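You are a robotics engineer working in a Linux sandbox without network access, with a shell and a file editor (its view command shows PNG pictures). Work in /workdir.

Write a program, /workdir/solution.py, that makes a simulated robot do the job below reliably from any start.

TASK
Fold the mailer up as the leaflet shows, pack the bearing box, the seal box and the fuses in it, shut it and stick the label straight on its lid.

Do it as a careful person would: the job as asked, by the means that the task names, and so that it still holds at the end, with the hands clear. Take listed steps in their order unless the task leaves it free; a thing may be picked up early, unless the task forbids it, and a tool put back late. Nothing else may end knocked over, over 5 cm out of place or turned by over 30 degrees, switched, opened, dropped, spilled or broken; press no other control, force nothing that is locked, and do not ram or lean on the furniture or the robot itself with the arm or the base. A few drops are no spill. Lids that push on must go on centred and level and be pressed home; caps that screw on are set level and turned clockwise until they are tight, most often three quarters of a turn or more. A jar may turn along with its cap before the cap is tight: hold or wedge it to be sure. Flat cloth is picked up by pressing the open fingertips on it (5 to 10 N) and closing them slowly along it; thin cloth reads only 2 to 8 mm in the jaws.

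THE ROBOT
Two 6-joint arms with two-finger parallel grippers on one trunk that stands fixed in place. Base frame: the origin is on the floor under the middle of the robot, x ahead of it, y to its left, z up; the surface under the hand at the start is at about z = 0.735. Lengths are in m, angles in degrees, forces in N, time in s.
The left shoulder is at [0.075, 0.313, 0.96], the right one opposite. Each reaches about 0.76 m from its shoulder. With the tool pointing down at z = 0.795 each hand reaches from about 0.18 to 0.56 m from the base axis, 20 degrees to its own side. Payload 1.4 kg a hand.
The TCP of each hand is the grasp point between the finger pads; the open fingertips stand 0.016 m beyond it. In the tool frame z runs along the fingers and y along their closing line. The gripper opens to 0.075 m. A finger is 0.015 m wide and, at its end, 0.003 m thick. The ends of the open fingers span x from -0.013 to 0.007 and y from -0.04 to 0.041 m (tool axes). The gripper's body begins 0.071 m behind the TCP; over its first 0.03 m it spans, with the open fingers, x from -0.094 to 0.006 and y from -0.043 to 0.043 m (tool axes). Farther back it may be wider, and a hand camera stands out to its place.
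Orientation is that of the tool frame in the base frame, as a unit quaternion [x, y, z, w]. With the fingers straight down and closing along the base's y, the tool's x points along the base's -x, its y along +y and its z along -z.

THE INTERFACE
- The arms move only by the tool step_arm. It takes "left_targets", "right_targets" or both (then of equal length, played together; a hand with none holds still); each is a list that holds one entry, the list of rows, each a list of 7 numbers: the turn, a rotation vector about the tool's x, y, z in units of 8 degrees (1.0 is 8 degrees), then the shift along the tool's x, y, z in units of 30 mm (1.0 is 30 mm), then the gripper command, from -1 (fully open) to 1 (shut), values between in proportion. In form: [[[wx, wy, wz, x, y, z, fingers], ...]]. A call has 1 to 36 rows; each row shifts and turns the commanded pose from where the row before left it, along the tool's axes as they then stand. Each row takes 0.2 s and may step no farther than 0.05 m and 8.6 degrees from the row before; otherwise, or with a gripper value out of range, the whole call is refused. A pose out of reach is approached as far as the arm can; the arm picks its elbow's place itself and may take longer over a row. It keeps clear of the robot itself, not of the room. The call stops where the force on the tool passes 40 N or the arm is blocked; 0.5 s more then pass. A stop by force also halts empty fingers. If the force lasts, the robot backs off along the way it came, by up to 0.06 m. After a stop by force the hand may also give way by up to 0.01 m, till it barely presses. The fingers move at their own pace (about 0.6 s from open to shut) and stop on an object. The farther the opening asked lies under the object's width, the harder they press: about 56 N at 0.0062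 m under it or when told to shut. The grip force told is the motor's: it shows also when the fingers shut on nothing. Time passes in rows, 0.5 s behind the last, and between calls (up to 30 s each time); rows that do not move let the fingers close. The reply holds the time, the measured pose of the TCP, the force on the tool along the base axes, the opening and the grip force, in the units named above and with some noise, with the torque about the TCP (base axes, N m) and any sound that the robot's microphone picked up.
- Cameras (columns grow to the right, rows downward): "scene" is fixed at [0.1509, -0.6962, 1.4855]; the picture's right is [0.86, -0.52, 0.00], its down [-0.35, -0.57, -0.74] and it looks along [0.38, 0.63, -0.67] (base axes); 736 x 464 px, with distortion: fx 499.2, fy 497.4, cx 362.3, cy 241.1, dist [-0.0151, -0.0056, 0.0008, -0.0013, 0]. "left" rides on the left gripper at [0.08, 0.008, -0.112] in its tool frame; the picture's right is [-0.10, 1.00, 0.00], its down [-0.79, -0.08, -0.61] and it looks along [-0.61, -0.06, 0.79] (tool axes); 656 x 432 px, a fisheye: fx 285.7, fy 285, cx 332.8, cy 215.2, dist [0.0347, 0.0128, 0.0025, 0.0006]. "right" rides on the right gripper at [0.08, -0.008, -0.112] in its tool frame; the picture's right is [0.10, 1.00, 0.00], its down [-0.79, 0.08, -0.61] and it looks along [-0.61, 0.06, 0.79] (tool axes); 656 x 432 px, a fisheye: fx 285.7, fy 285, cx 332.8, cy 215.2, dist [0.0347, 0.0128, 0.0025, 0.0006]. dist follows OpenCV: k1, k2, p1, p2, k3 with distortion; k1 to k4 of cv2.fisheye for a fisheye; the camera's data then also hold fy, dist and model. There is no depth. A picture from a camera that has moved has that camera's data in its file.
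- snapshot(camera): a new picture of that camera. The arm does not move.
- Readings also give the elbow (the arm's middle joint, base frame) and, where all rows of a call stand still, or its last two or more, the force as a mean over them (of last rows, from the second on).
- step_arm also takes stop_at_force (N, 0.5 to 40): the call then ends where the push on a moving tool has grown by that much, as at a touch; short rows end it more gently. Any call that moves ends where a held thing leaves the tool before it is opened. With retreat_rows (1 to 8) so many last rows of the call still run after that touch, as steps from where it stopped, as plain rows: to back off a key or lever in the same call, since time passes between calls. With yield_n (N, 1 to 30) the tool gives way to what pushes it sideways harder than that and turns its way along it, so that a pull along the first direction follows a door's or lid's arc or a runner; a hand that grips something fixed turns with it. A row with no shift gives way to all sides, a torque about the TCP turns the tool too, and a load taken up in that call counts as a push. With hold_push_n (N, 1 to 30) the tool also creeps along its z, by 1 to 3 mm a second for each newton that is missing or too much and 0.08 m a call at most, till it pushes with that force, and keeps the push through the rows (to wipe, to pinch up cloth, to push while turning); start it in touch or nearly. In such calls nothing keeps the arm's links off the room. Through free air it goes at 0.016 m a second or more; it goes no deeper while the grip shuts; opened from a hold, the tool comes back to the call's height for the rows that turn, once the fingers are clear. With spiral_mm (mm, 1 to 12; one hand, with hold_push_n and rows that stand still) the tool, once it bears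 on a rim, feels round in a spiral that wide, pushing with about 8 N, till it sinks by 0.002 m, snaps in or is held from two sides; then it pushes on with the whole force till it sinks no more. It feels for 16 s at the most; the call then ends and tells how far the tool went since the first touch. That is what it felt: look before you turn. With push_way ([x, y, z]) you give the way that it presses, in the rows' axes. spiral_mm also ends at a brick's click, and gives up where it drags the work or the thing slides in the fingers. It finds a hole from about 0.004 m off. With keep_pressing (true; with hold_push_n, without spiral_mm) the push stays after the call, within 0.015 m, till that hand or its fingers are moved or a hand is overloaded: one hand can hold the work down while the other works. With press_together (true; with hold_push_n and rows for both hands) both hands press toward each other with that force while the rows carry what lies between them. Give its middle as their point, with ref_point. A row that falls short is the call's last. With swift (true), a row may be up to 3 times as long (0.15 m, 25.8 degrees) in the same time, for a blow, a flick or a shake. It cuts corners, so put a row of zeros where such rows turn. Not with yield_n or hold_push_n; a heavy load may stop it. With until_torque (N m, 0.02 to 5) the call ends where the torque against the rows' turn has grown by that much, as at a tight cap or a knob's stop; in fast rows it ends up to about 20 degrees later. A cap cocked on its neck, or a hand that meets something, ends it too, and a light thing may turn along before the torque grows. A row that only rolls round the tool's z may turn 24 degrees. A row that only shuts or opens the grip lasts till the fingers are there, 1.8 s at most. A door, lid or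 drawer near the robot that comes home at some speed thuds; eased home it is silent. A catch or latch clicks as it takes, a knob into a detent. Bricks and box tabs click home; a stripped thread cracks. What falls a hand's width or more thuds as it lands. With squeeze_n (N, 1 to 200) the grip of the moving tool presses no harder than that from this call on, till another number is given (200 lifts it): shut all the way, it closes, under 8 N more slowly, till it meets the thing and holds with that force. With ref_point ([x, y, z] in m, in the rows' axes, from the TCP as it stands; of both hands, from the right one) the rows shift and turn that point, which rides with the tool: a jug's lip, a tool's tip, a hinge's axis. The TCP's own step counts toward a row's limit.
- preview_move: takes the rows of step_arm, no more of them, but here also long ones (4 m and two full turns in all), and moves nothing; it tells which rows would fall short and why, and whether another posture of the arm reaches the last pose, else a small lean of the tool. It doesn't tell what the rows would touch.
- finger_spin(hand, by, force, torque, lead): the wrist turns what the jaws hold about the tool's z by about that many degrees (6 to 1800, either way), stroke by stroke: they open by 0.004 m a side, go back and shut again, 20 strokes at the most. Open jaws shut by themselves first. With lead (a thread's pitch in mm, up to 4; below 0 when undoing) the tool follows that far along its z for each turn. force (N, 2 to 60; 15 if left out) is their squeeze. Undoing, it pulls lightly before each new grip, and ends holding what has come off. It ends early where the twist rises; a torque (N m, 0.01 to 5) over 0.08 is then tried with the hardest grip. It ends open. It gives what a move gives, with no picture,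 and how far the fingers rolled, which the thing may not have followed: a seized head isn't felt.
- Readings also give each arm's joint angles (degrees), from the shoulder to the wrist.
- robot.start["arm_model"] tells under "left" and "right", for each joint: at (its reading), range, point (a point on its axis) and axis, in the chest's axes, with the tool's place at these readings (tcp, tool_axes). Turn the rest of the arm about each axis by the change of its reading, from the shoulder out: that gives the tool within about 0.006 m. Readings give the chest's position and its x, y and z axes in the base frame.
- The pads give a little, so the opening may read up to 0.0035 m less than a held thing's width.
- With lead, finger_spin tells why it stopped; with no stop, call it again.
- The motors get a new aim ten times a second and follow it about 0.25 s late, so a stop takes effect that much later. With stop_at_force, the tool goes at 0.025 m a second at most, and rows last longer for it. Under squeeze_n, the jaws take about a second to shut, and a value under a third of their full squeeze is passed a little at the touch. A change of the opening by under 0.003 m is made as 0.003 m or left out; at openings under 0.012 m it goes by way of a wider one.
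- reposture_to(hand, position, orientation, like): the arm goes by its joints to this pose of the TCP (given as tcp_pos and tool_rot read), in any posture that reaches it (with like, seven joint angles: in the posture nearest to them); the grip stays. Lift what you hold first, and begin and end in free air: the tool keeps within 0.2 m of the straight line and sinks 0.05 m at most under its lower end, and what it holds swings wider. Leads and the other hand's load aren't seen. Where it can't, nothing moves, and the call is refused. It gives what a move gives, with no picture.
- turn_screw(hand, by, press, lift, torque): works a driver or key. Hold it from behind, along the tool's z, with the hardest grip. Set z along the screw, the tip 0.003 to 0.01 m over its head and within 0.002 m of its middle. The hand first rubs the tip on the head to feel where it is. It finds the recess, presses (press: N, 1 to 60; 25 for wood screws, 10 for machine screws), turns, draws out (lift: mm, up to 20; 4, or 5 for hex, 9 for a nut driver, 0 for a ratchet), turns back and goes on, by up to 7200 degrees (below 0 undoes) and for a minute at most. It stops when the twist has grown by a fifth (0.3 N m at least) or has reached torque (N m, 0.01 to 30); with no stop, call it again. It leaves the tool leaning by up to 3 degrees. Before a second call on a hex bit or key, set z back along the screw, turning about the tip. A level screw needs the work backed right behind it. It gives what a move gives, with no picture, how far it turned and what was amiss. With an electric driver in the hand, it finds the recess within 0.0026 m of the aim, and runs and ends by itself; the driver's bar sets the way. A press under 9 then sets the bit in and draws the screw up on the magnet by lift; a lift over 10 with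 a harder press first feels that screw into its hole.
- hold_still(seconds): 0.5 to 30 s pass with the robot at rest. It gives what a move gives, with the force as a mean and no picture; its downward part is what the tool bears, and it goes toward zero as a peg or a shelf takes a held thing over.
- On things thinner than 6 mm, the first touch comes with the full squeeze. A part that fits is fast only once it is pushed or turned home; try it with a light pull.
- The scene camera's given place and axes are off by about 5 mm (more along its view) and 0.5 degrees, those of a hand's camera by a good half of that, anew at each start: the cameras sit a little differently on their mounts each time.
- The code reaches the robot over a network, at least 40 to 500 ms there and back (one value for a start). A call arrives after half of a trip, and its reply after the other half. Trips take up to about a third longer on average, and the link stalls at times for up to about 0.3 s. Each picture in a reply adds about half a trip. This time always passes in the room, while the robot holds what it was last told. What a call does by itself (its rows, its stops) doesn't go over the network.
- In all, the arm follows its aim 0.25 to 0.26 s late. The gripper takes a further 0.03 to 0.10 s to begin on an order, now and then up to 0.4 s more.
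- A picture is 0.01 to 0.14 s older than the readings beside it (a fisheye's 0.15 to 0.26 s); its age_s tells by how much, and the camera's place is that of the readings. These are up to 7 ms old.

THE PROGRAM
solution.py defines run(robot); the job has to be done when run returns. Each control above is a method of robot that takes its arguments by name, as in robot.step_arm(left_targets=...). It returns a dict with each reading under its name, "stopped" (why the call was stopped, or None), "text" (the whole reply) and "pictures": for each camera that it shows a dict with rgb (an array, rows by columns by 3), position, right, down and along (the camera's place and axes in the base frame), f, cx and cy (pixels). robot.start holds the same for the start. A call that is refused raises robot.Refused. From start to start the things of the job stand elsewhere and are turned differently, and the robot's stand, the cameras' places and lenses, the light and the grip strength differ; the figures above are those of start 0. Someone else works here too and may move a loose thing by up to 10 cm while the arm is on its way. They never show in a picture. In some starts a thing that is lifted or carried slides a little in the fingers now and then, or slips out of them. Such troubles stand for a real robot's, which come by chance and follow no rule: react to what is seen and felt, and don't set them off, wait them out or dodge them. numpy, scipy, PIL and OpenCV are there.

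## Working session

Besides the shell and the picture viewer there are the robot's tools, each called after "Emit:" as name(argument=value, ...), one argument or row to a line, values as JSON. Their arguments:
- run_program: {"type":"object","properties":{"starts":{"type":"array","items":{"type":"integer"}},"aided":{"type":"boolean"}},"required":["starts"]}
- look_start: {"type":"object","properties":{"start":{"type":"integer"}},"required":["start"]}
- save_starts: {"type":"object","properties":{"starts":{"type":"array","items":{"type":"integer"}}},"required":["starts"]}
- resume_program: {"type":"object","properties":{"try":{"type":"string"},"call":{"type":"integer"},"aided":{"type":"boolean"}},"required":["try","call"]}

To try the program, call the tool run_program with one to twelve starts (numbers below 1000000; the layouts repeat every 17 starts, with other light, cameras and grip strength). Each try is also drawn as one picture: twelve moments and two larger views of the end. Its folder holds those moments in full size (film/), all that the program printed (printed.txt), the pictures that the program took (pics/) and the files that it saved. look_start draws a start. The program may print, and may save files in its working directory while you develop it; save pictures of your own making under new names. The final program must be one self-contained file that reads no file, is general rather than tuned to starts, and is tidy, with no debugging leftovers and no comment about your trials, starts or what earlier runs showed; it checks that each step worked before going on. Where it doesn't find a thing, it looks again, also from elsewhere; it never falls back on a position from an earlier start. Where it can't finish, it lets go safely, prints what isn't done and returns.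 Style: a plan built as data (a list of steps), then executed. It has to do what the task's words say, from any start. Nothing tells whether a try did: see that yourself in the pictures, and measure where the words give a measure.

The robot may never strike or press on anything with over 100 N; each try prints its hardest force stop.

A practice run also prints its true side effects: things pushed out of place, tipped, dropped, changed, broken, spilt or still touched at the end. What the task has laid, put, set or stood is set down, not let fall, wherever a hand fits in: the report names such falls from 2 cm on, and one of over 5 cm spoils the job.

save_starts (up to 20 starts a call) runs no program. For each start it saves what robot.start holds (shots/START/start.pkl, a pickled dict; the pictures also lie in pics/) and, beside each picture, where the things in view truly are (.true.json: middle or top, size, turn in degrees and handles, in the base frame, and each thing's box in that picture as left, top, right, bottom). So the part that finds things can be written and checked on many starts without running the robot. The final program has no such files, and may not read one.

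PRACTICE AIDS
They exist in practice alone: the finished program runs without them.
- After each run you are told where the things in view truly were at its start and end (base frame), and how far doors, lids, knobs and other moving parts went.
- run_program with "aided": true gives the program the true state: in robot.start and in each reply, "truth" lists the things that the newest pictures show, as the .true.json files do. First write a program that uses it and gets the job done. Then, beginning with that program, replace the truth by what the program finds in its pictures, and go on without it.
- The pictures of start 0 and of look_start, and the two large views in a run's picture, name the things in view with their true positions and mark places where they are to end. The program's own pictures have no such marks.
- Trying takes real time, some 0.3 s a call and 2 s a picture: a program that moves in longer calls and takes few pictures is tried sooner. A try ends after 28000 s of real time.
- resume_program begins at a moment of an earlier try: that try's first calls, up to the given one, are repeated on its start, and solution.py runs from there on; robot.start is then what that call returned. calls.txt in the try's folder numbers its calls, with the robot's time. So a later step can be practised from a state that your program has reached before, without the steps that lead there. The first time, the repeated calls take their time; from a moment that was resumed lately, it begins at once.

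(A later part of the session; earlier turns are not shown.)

View /workdir/runs/103_start408/film.png

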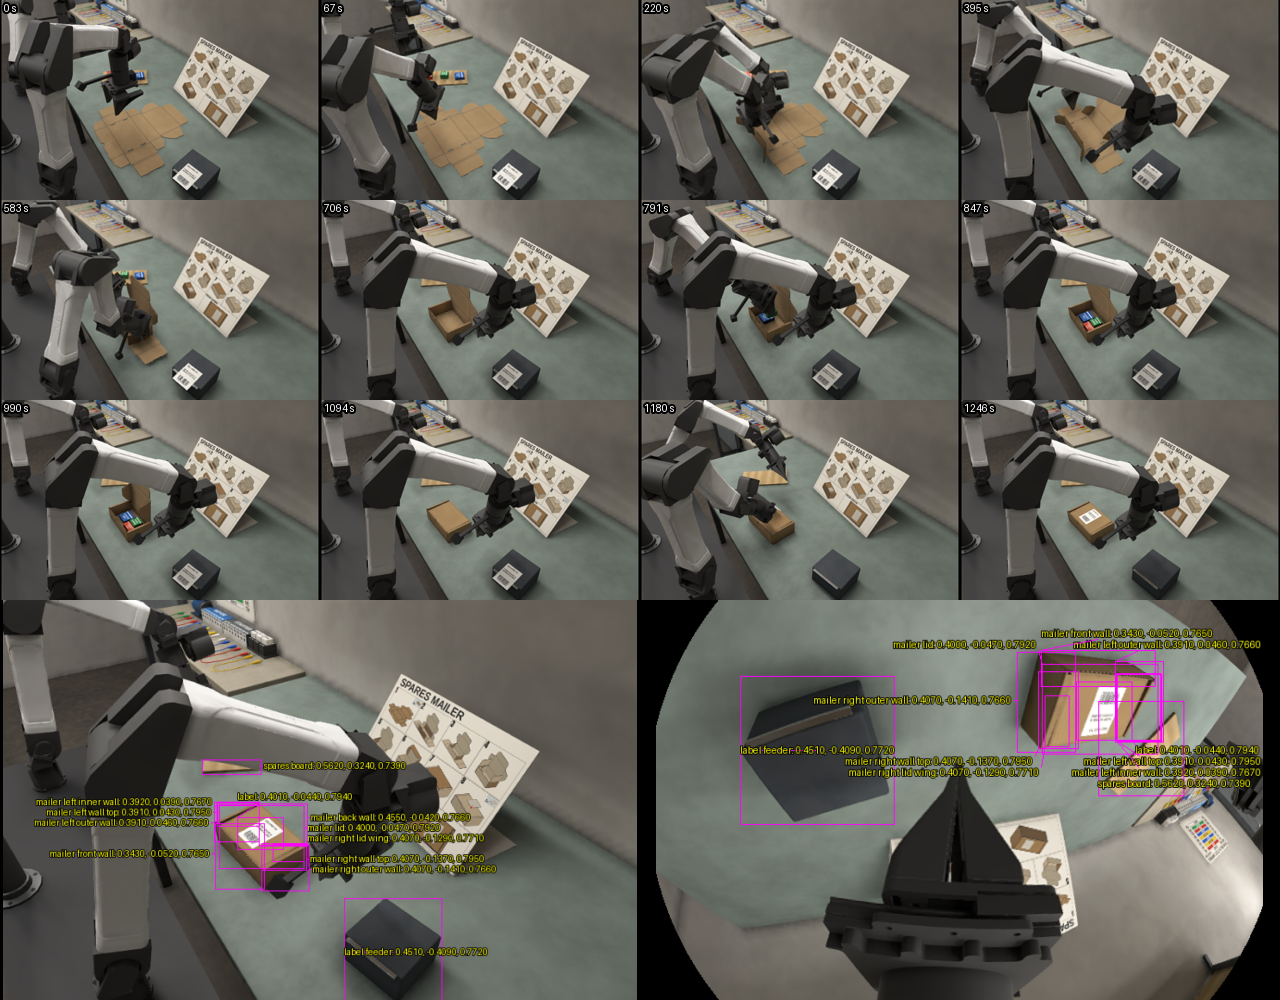

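```bash
cd /workdir && for s in 408 412 417 410 422; do echo "=== $s"; cat runs/103_start$s/printed.txt | head -60; ls runs/103_start$s/film; ls runs/103_start$s/pics | grep png | wc -l; done; head -20 runs/103_start408/calls.txt
```

```text
=== 408
pack the seal box: stopped in row 5 (left hand): the held thing left the tool; the commanded pose is now the measured one
00_0s.png
01_67s.png
02_220s.png
03_395s.png
04_583s.png
05_706s.png
06_791s.png
07_847s.png
08_990s.png
09_1094s.png
10_1180s.png
11_1246s.png
192
=== 412
pack the bearing box: stopped in row 8 (left hand): the held thing left the tool; the commanded pose is now the measured one
00_0s.png
01_93s.png
02_210s.png
03_448s.png
04_619s.png
05_814s.png
06_858s.png
07_935s.png
08_1060s.png
09_1177s.png
10_1267s.png
11_1360s.png
208
=== 417
pack the bearing box: stopped in row 7 (left hand): the held thing left the tool; the commanded pose is now the measured one
00_0s.png
01_103s.png
02_280s.png
03_616s.png
04_798s.png
05_935s.png
06_1030s.png
07_1075s.png
08_1167s.png
09_1345s.png
10_1469s.png
11_1570s.png
230
=== 410
pack the seal box: a close look does not show the seal box in place
00_0s.png
01_119s.png
02_342s.png
03_545s.png
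04_744s.png
05_953s.png
06_1021s.png
07_1060s.png
08_1144s.png
09_1288s.png
10_1421s.png
11_1507s.png
241
=== 422
pack the fuses: a close look does not show the fuses in place
fold the tuck flap: the mailer has moved
00_0s.png
01_97s.png
02_214s.png
03_461s.png
04_678s.png
05_821s.png
06_857s.png
07_1004s.png
08_1136s.png
09_1287s.png
10_1359s.png
11_1462s.png
213
1 2.9 s step_arm
2 3.7 s reposture_to
3 6.5 s step_arm
4 7.3 s reposture_to
5 7.5 s snapshot
6 8.2 s snapshot
7 8.4 s snapshot
8 12.2 s step_arm
9 13.4 s hold_still
10 13.5 s snapshot
11 17.8 s step_arm
12 19.0 s hold_still
13 19.1 s snapshot
14 21.7 s step_arm
15 22.8 s hold_still
16 22.9 s snapshot
17 25.9 s step_arm
18 27.0 s hold_still
19 27.1 s snapshot
20 31.1 s step_arm
```

```bash
cd /workdir && cat > tmp/chk.py <<'E'
import glob,cv2,numpy as np
S=[408,409,410,411,412,413,414,417,418,419,422,423]
for part,ss in enumerate([S[:6],S[6:]]):
    rows=[]
    for s in ss:
        fs=sorted(glob.glob(f'runs/103_start{s}/film/*.png'))
        r=[]
        for f in [fs[6],fs[7],fs[8],fs[9],fs[11]]:
            im=cv2.imread(f)
            h,w=im.shape[:2]
            c=im[int(h*.36):int(h*.86),int(w*.24):int(w*.62)]
            c=cv2.resize(c,(330,274),interpolation=cv2.INTER_CUBIC)
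            c=(255*(c/255.)**0.75).astype(np.uint8)
            cv2.putText(c,f'{s} '+f.split('/')[-1][:-4],(3,14),0,0.5,(0,255,255),1)
            r.append(c)
        rows.append(np.hstack(r))
    cv2.imwrite(f'tmp/chk{part}.png',np.vstack(rows))
E
python tmp/chk.py
```

```text
(no output)
```

View /workdir/tmp/chk0.png

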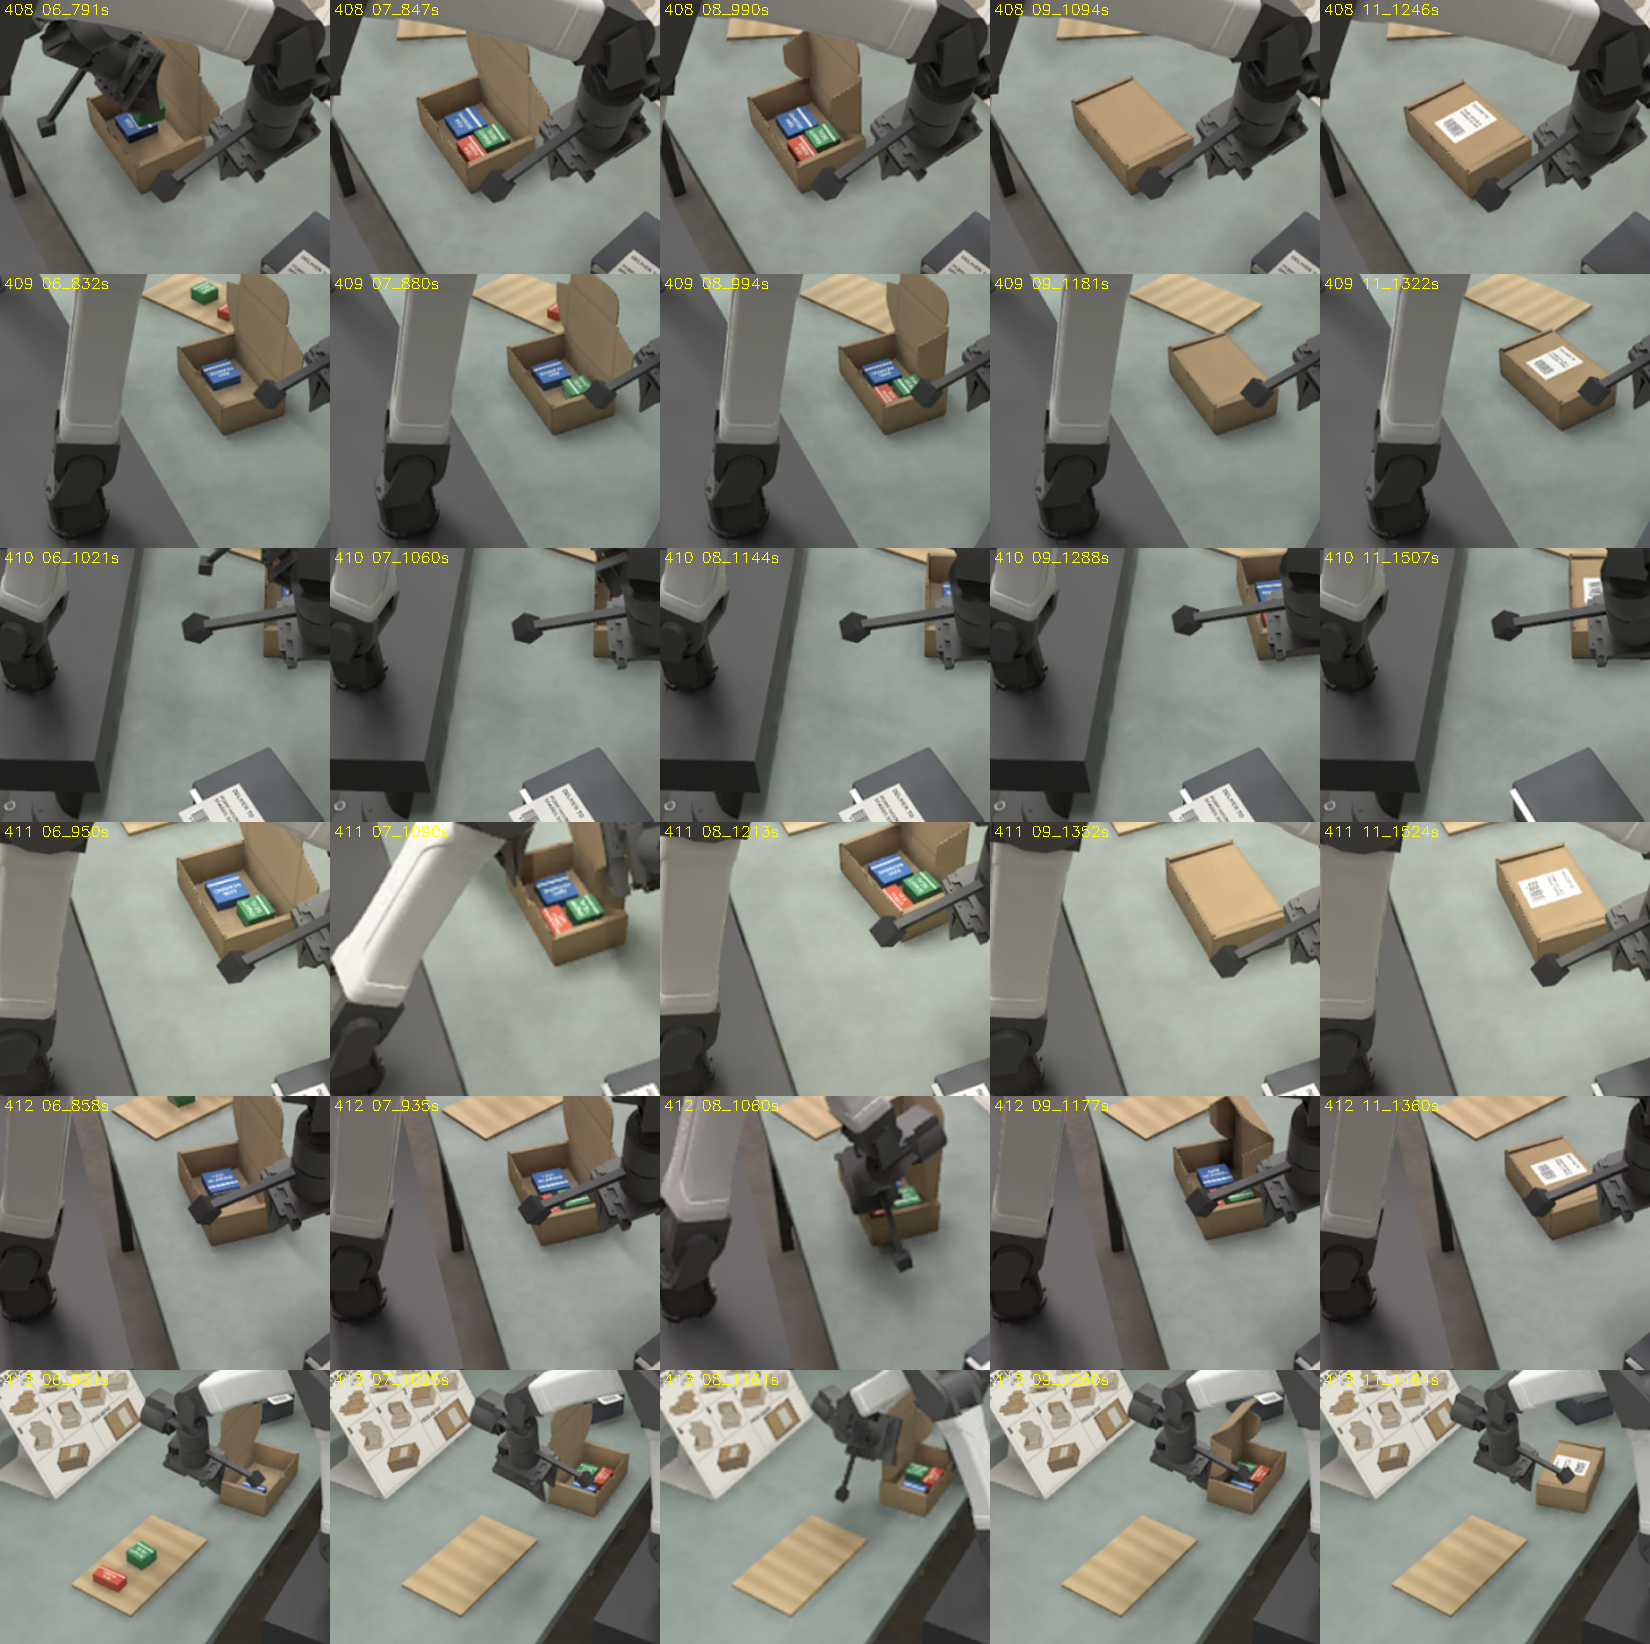

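View /workdir/tmp/chk1.png

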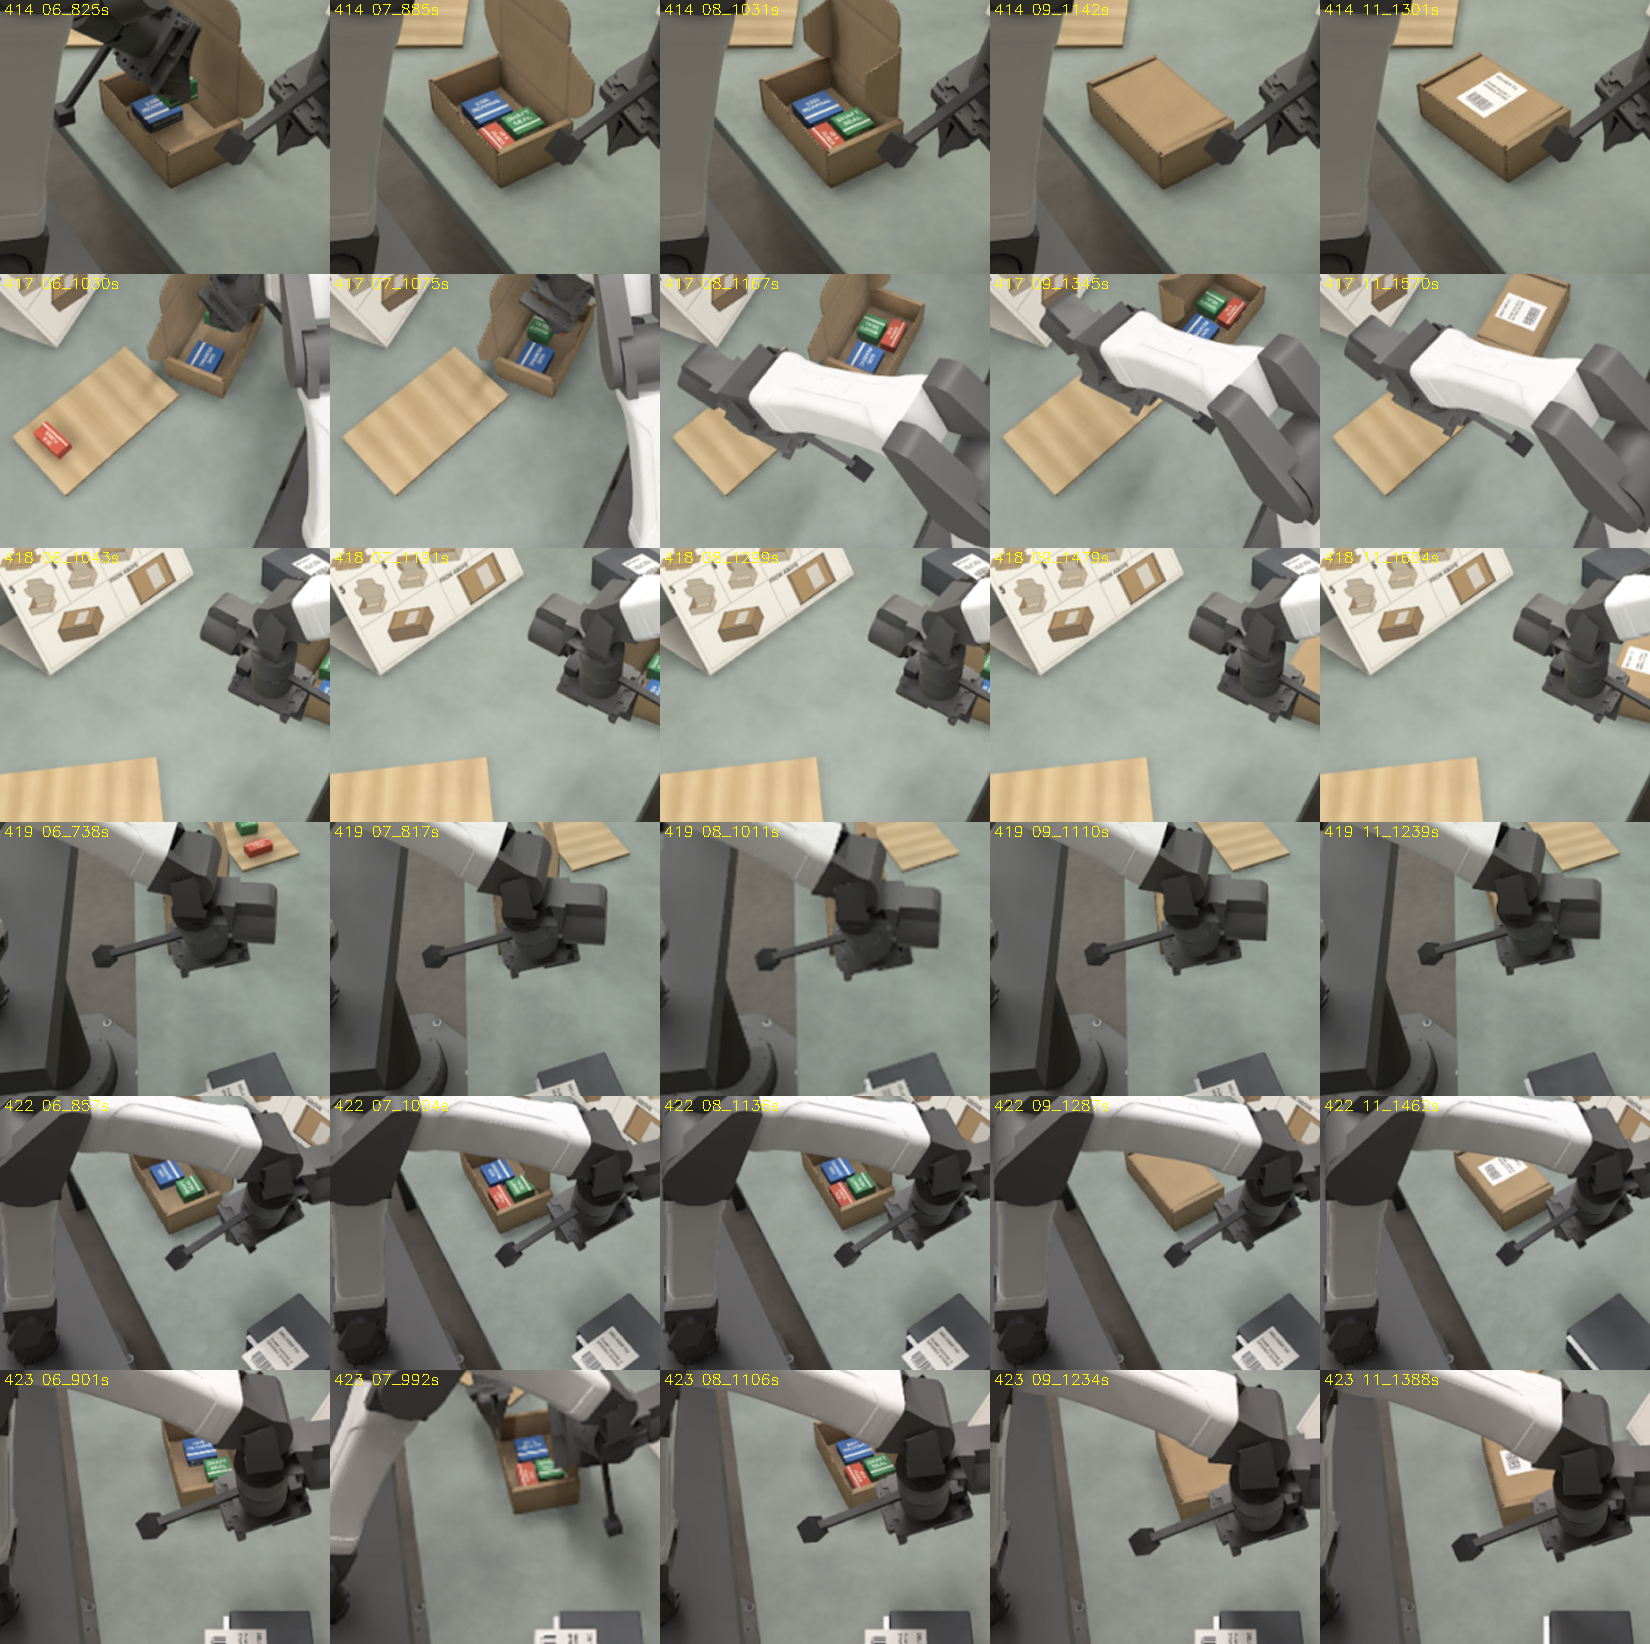

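```bash
cd /workdir && cat > tmp/chk2.py <<'E'
import glob,cv2,numpy as np
rows=[]
for s in [410,418,419]:
    fs=sorted(f for f in glob.glob(f'runs/103_start{s}/pics/*.png') if 'scene' not in f)
    n=len(fs); sc=[]
    for f in fs[int(n*.6):]:
        h=cv2.cvtColor(cv2.imread(f),cv2.COLOR_BGR2HSV); H,S,V=[h[...,i].astype(int) for i in range(3)]
        ok=(S>130)&(V>50)
        sc.append((min((ok&(H>100)&(H<125)).sum(),(ok&(H>55)&(H<85)).sum(),(ok&((H<6)|(H>172))).sum()),f))
    good=[f for c,f in sc if c>60]
    best=sorted(f for c,f in sorted(sc)[-2:])
    r=[]
    for f in best+[good[-1]]+fs[-2:]:
        im=cv2.resize(cv2.imread(f),(394,260),interpolation=cv2.INTER_AREA)
        im=(255*(im/255.)**0.75).astype(np.uint8)
        cv2.putText(im,f'{s} '+f.split('/')[-1][:-4],(3,14),0,0.5,(0,255,255),1); r.append(im)
    rows.append(np.hstack(r))
cv2.imwrite('tmp/chk2.png',np.vstack(rows))
E
python tmp/chk2.py; python -m py_compile solution.py && echo compiles; grep -nE "open\(|pickle|truth|imwrite|np\.save|np\.load" solution.py; for s in runs/103_start*; do cmp $s/solution.py solution.py; done; grep -H . runs/103_start*/printed.txt
```

```text
compiles
runs/103_start408/printed.txt:pack the seal box: stopped in row 5 (left hand): the held thing left the tool; the commanded pose is now the measured one
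runs/103_start409/printed.txt:lift the front wall: stopped in row 3 (right hand): the force on the tool passed its limit at 40 N (the readings are from after the stop); the commanded pose is now the measured one
runs/103_start410/printed.txt:pack the seal box: a close look does not show the seal box in place
runs/103_start412/printed.txt:pack the bearing box: stopped in row 8 (left hand): the held thing left the tool; the commanded pose is now the measured one
runs/103_start417/printed.txt:pack the bearing box: stopped in row 7 (left hand): the held thing left the tool; the commanded pose is now the measured one
runs/103_start418/printed.txt:fold the tuck flap: the mailer has moved
runs/103_start422/printed.txt:pack the fuses: a close look does not show the fuses in place
runs/103_start422/printed.txt:fold the tuck flap: the mailer has moved
```

View /workdir/tmp/chk2.png

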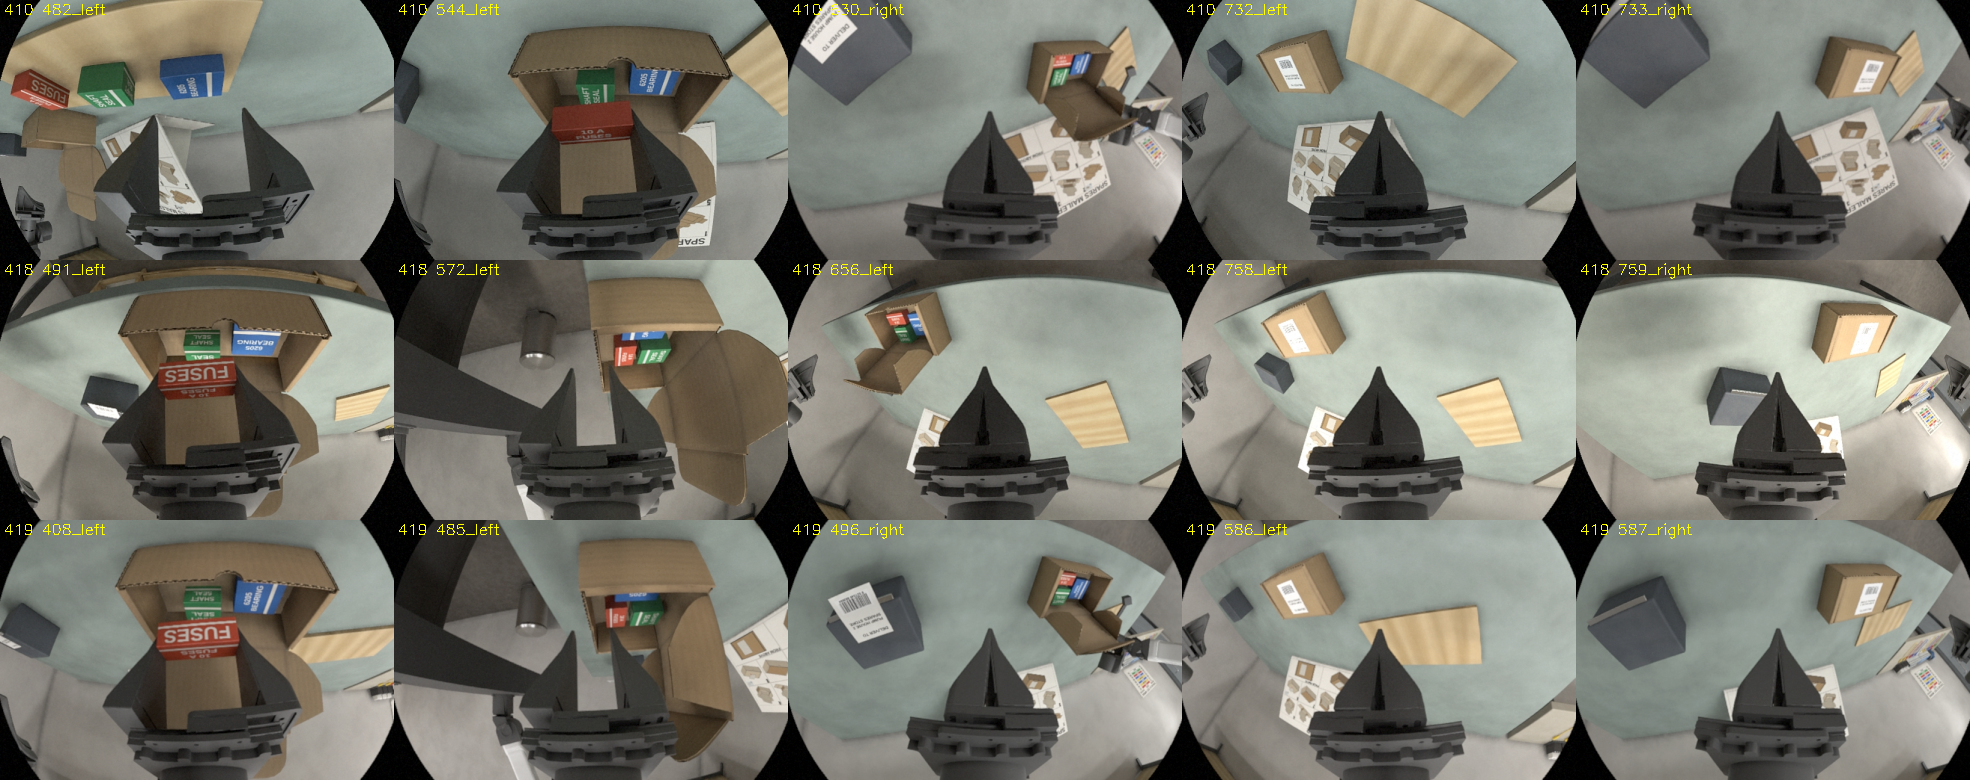

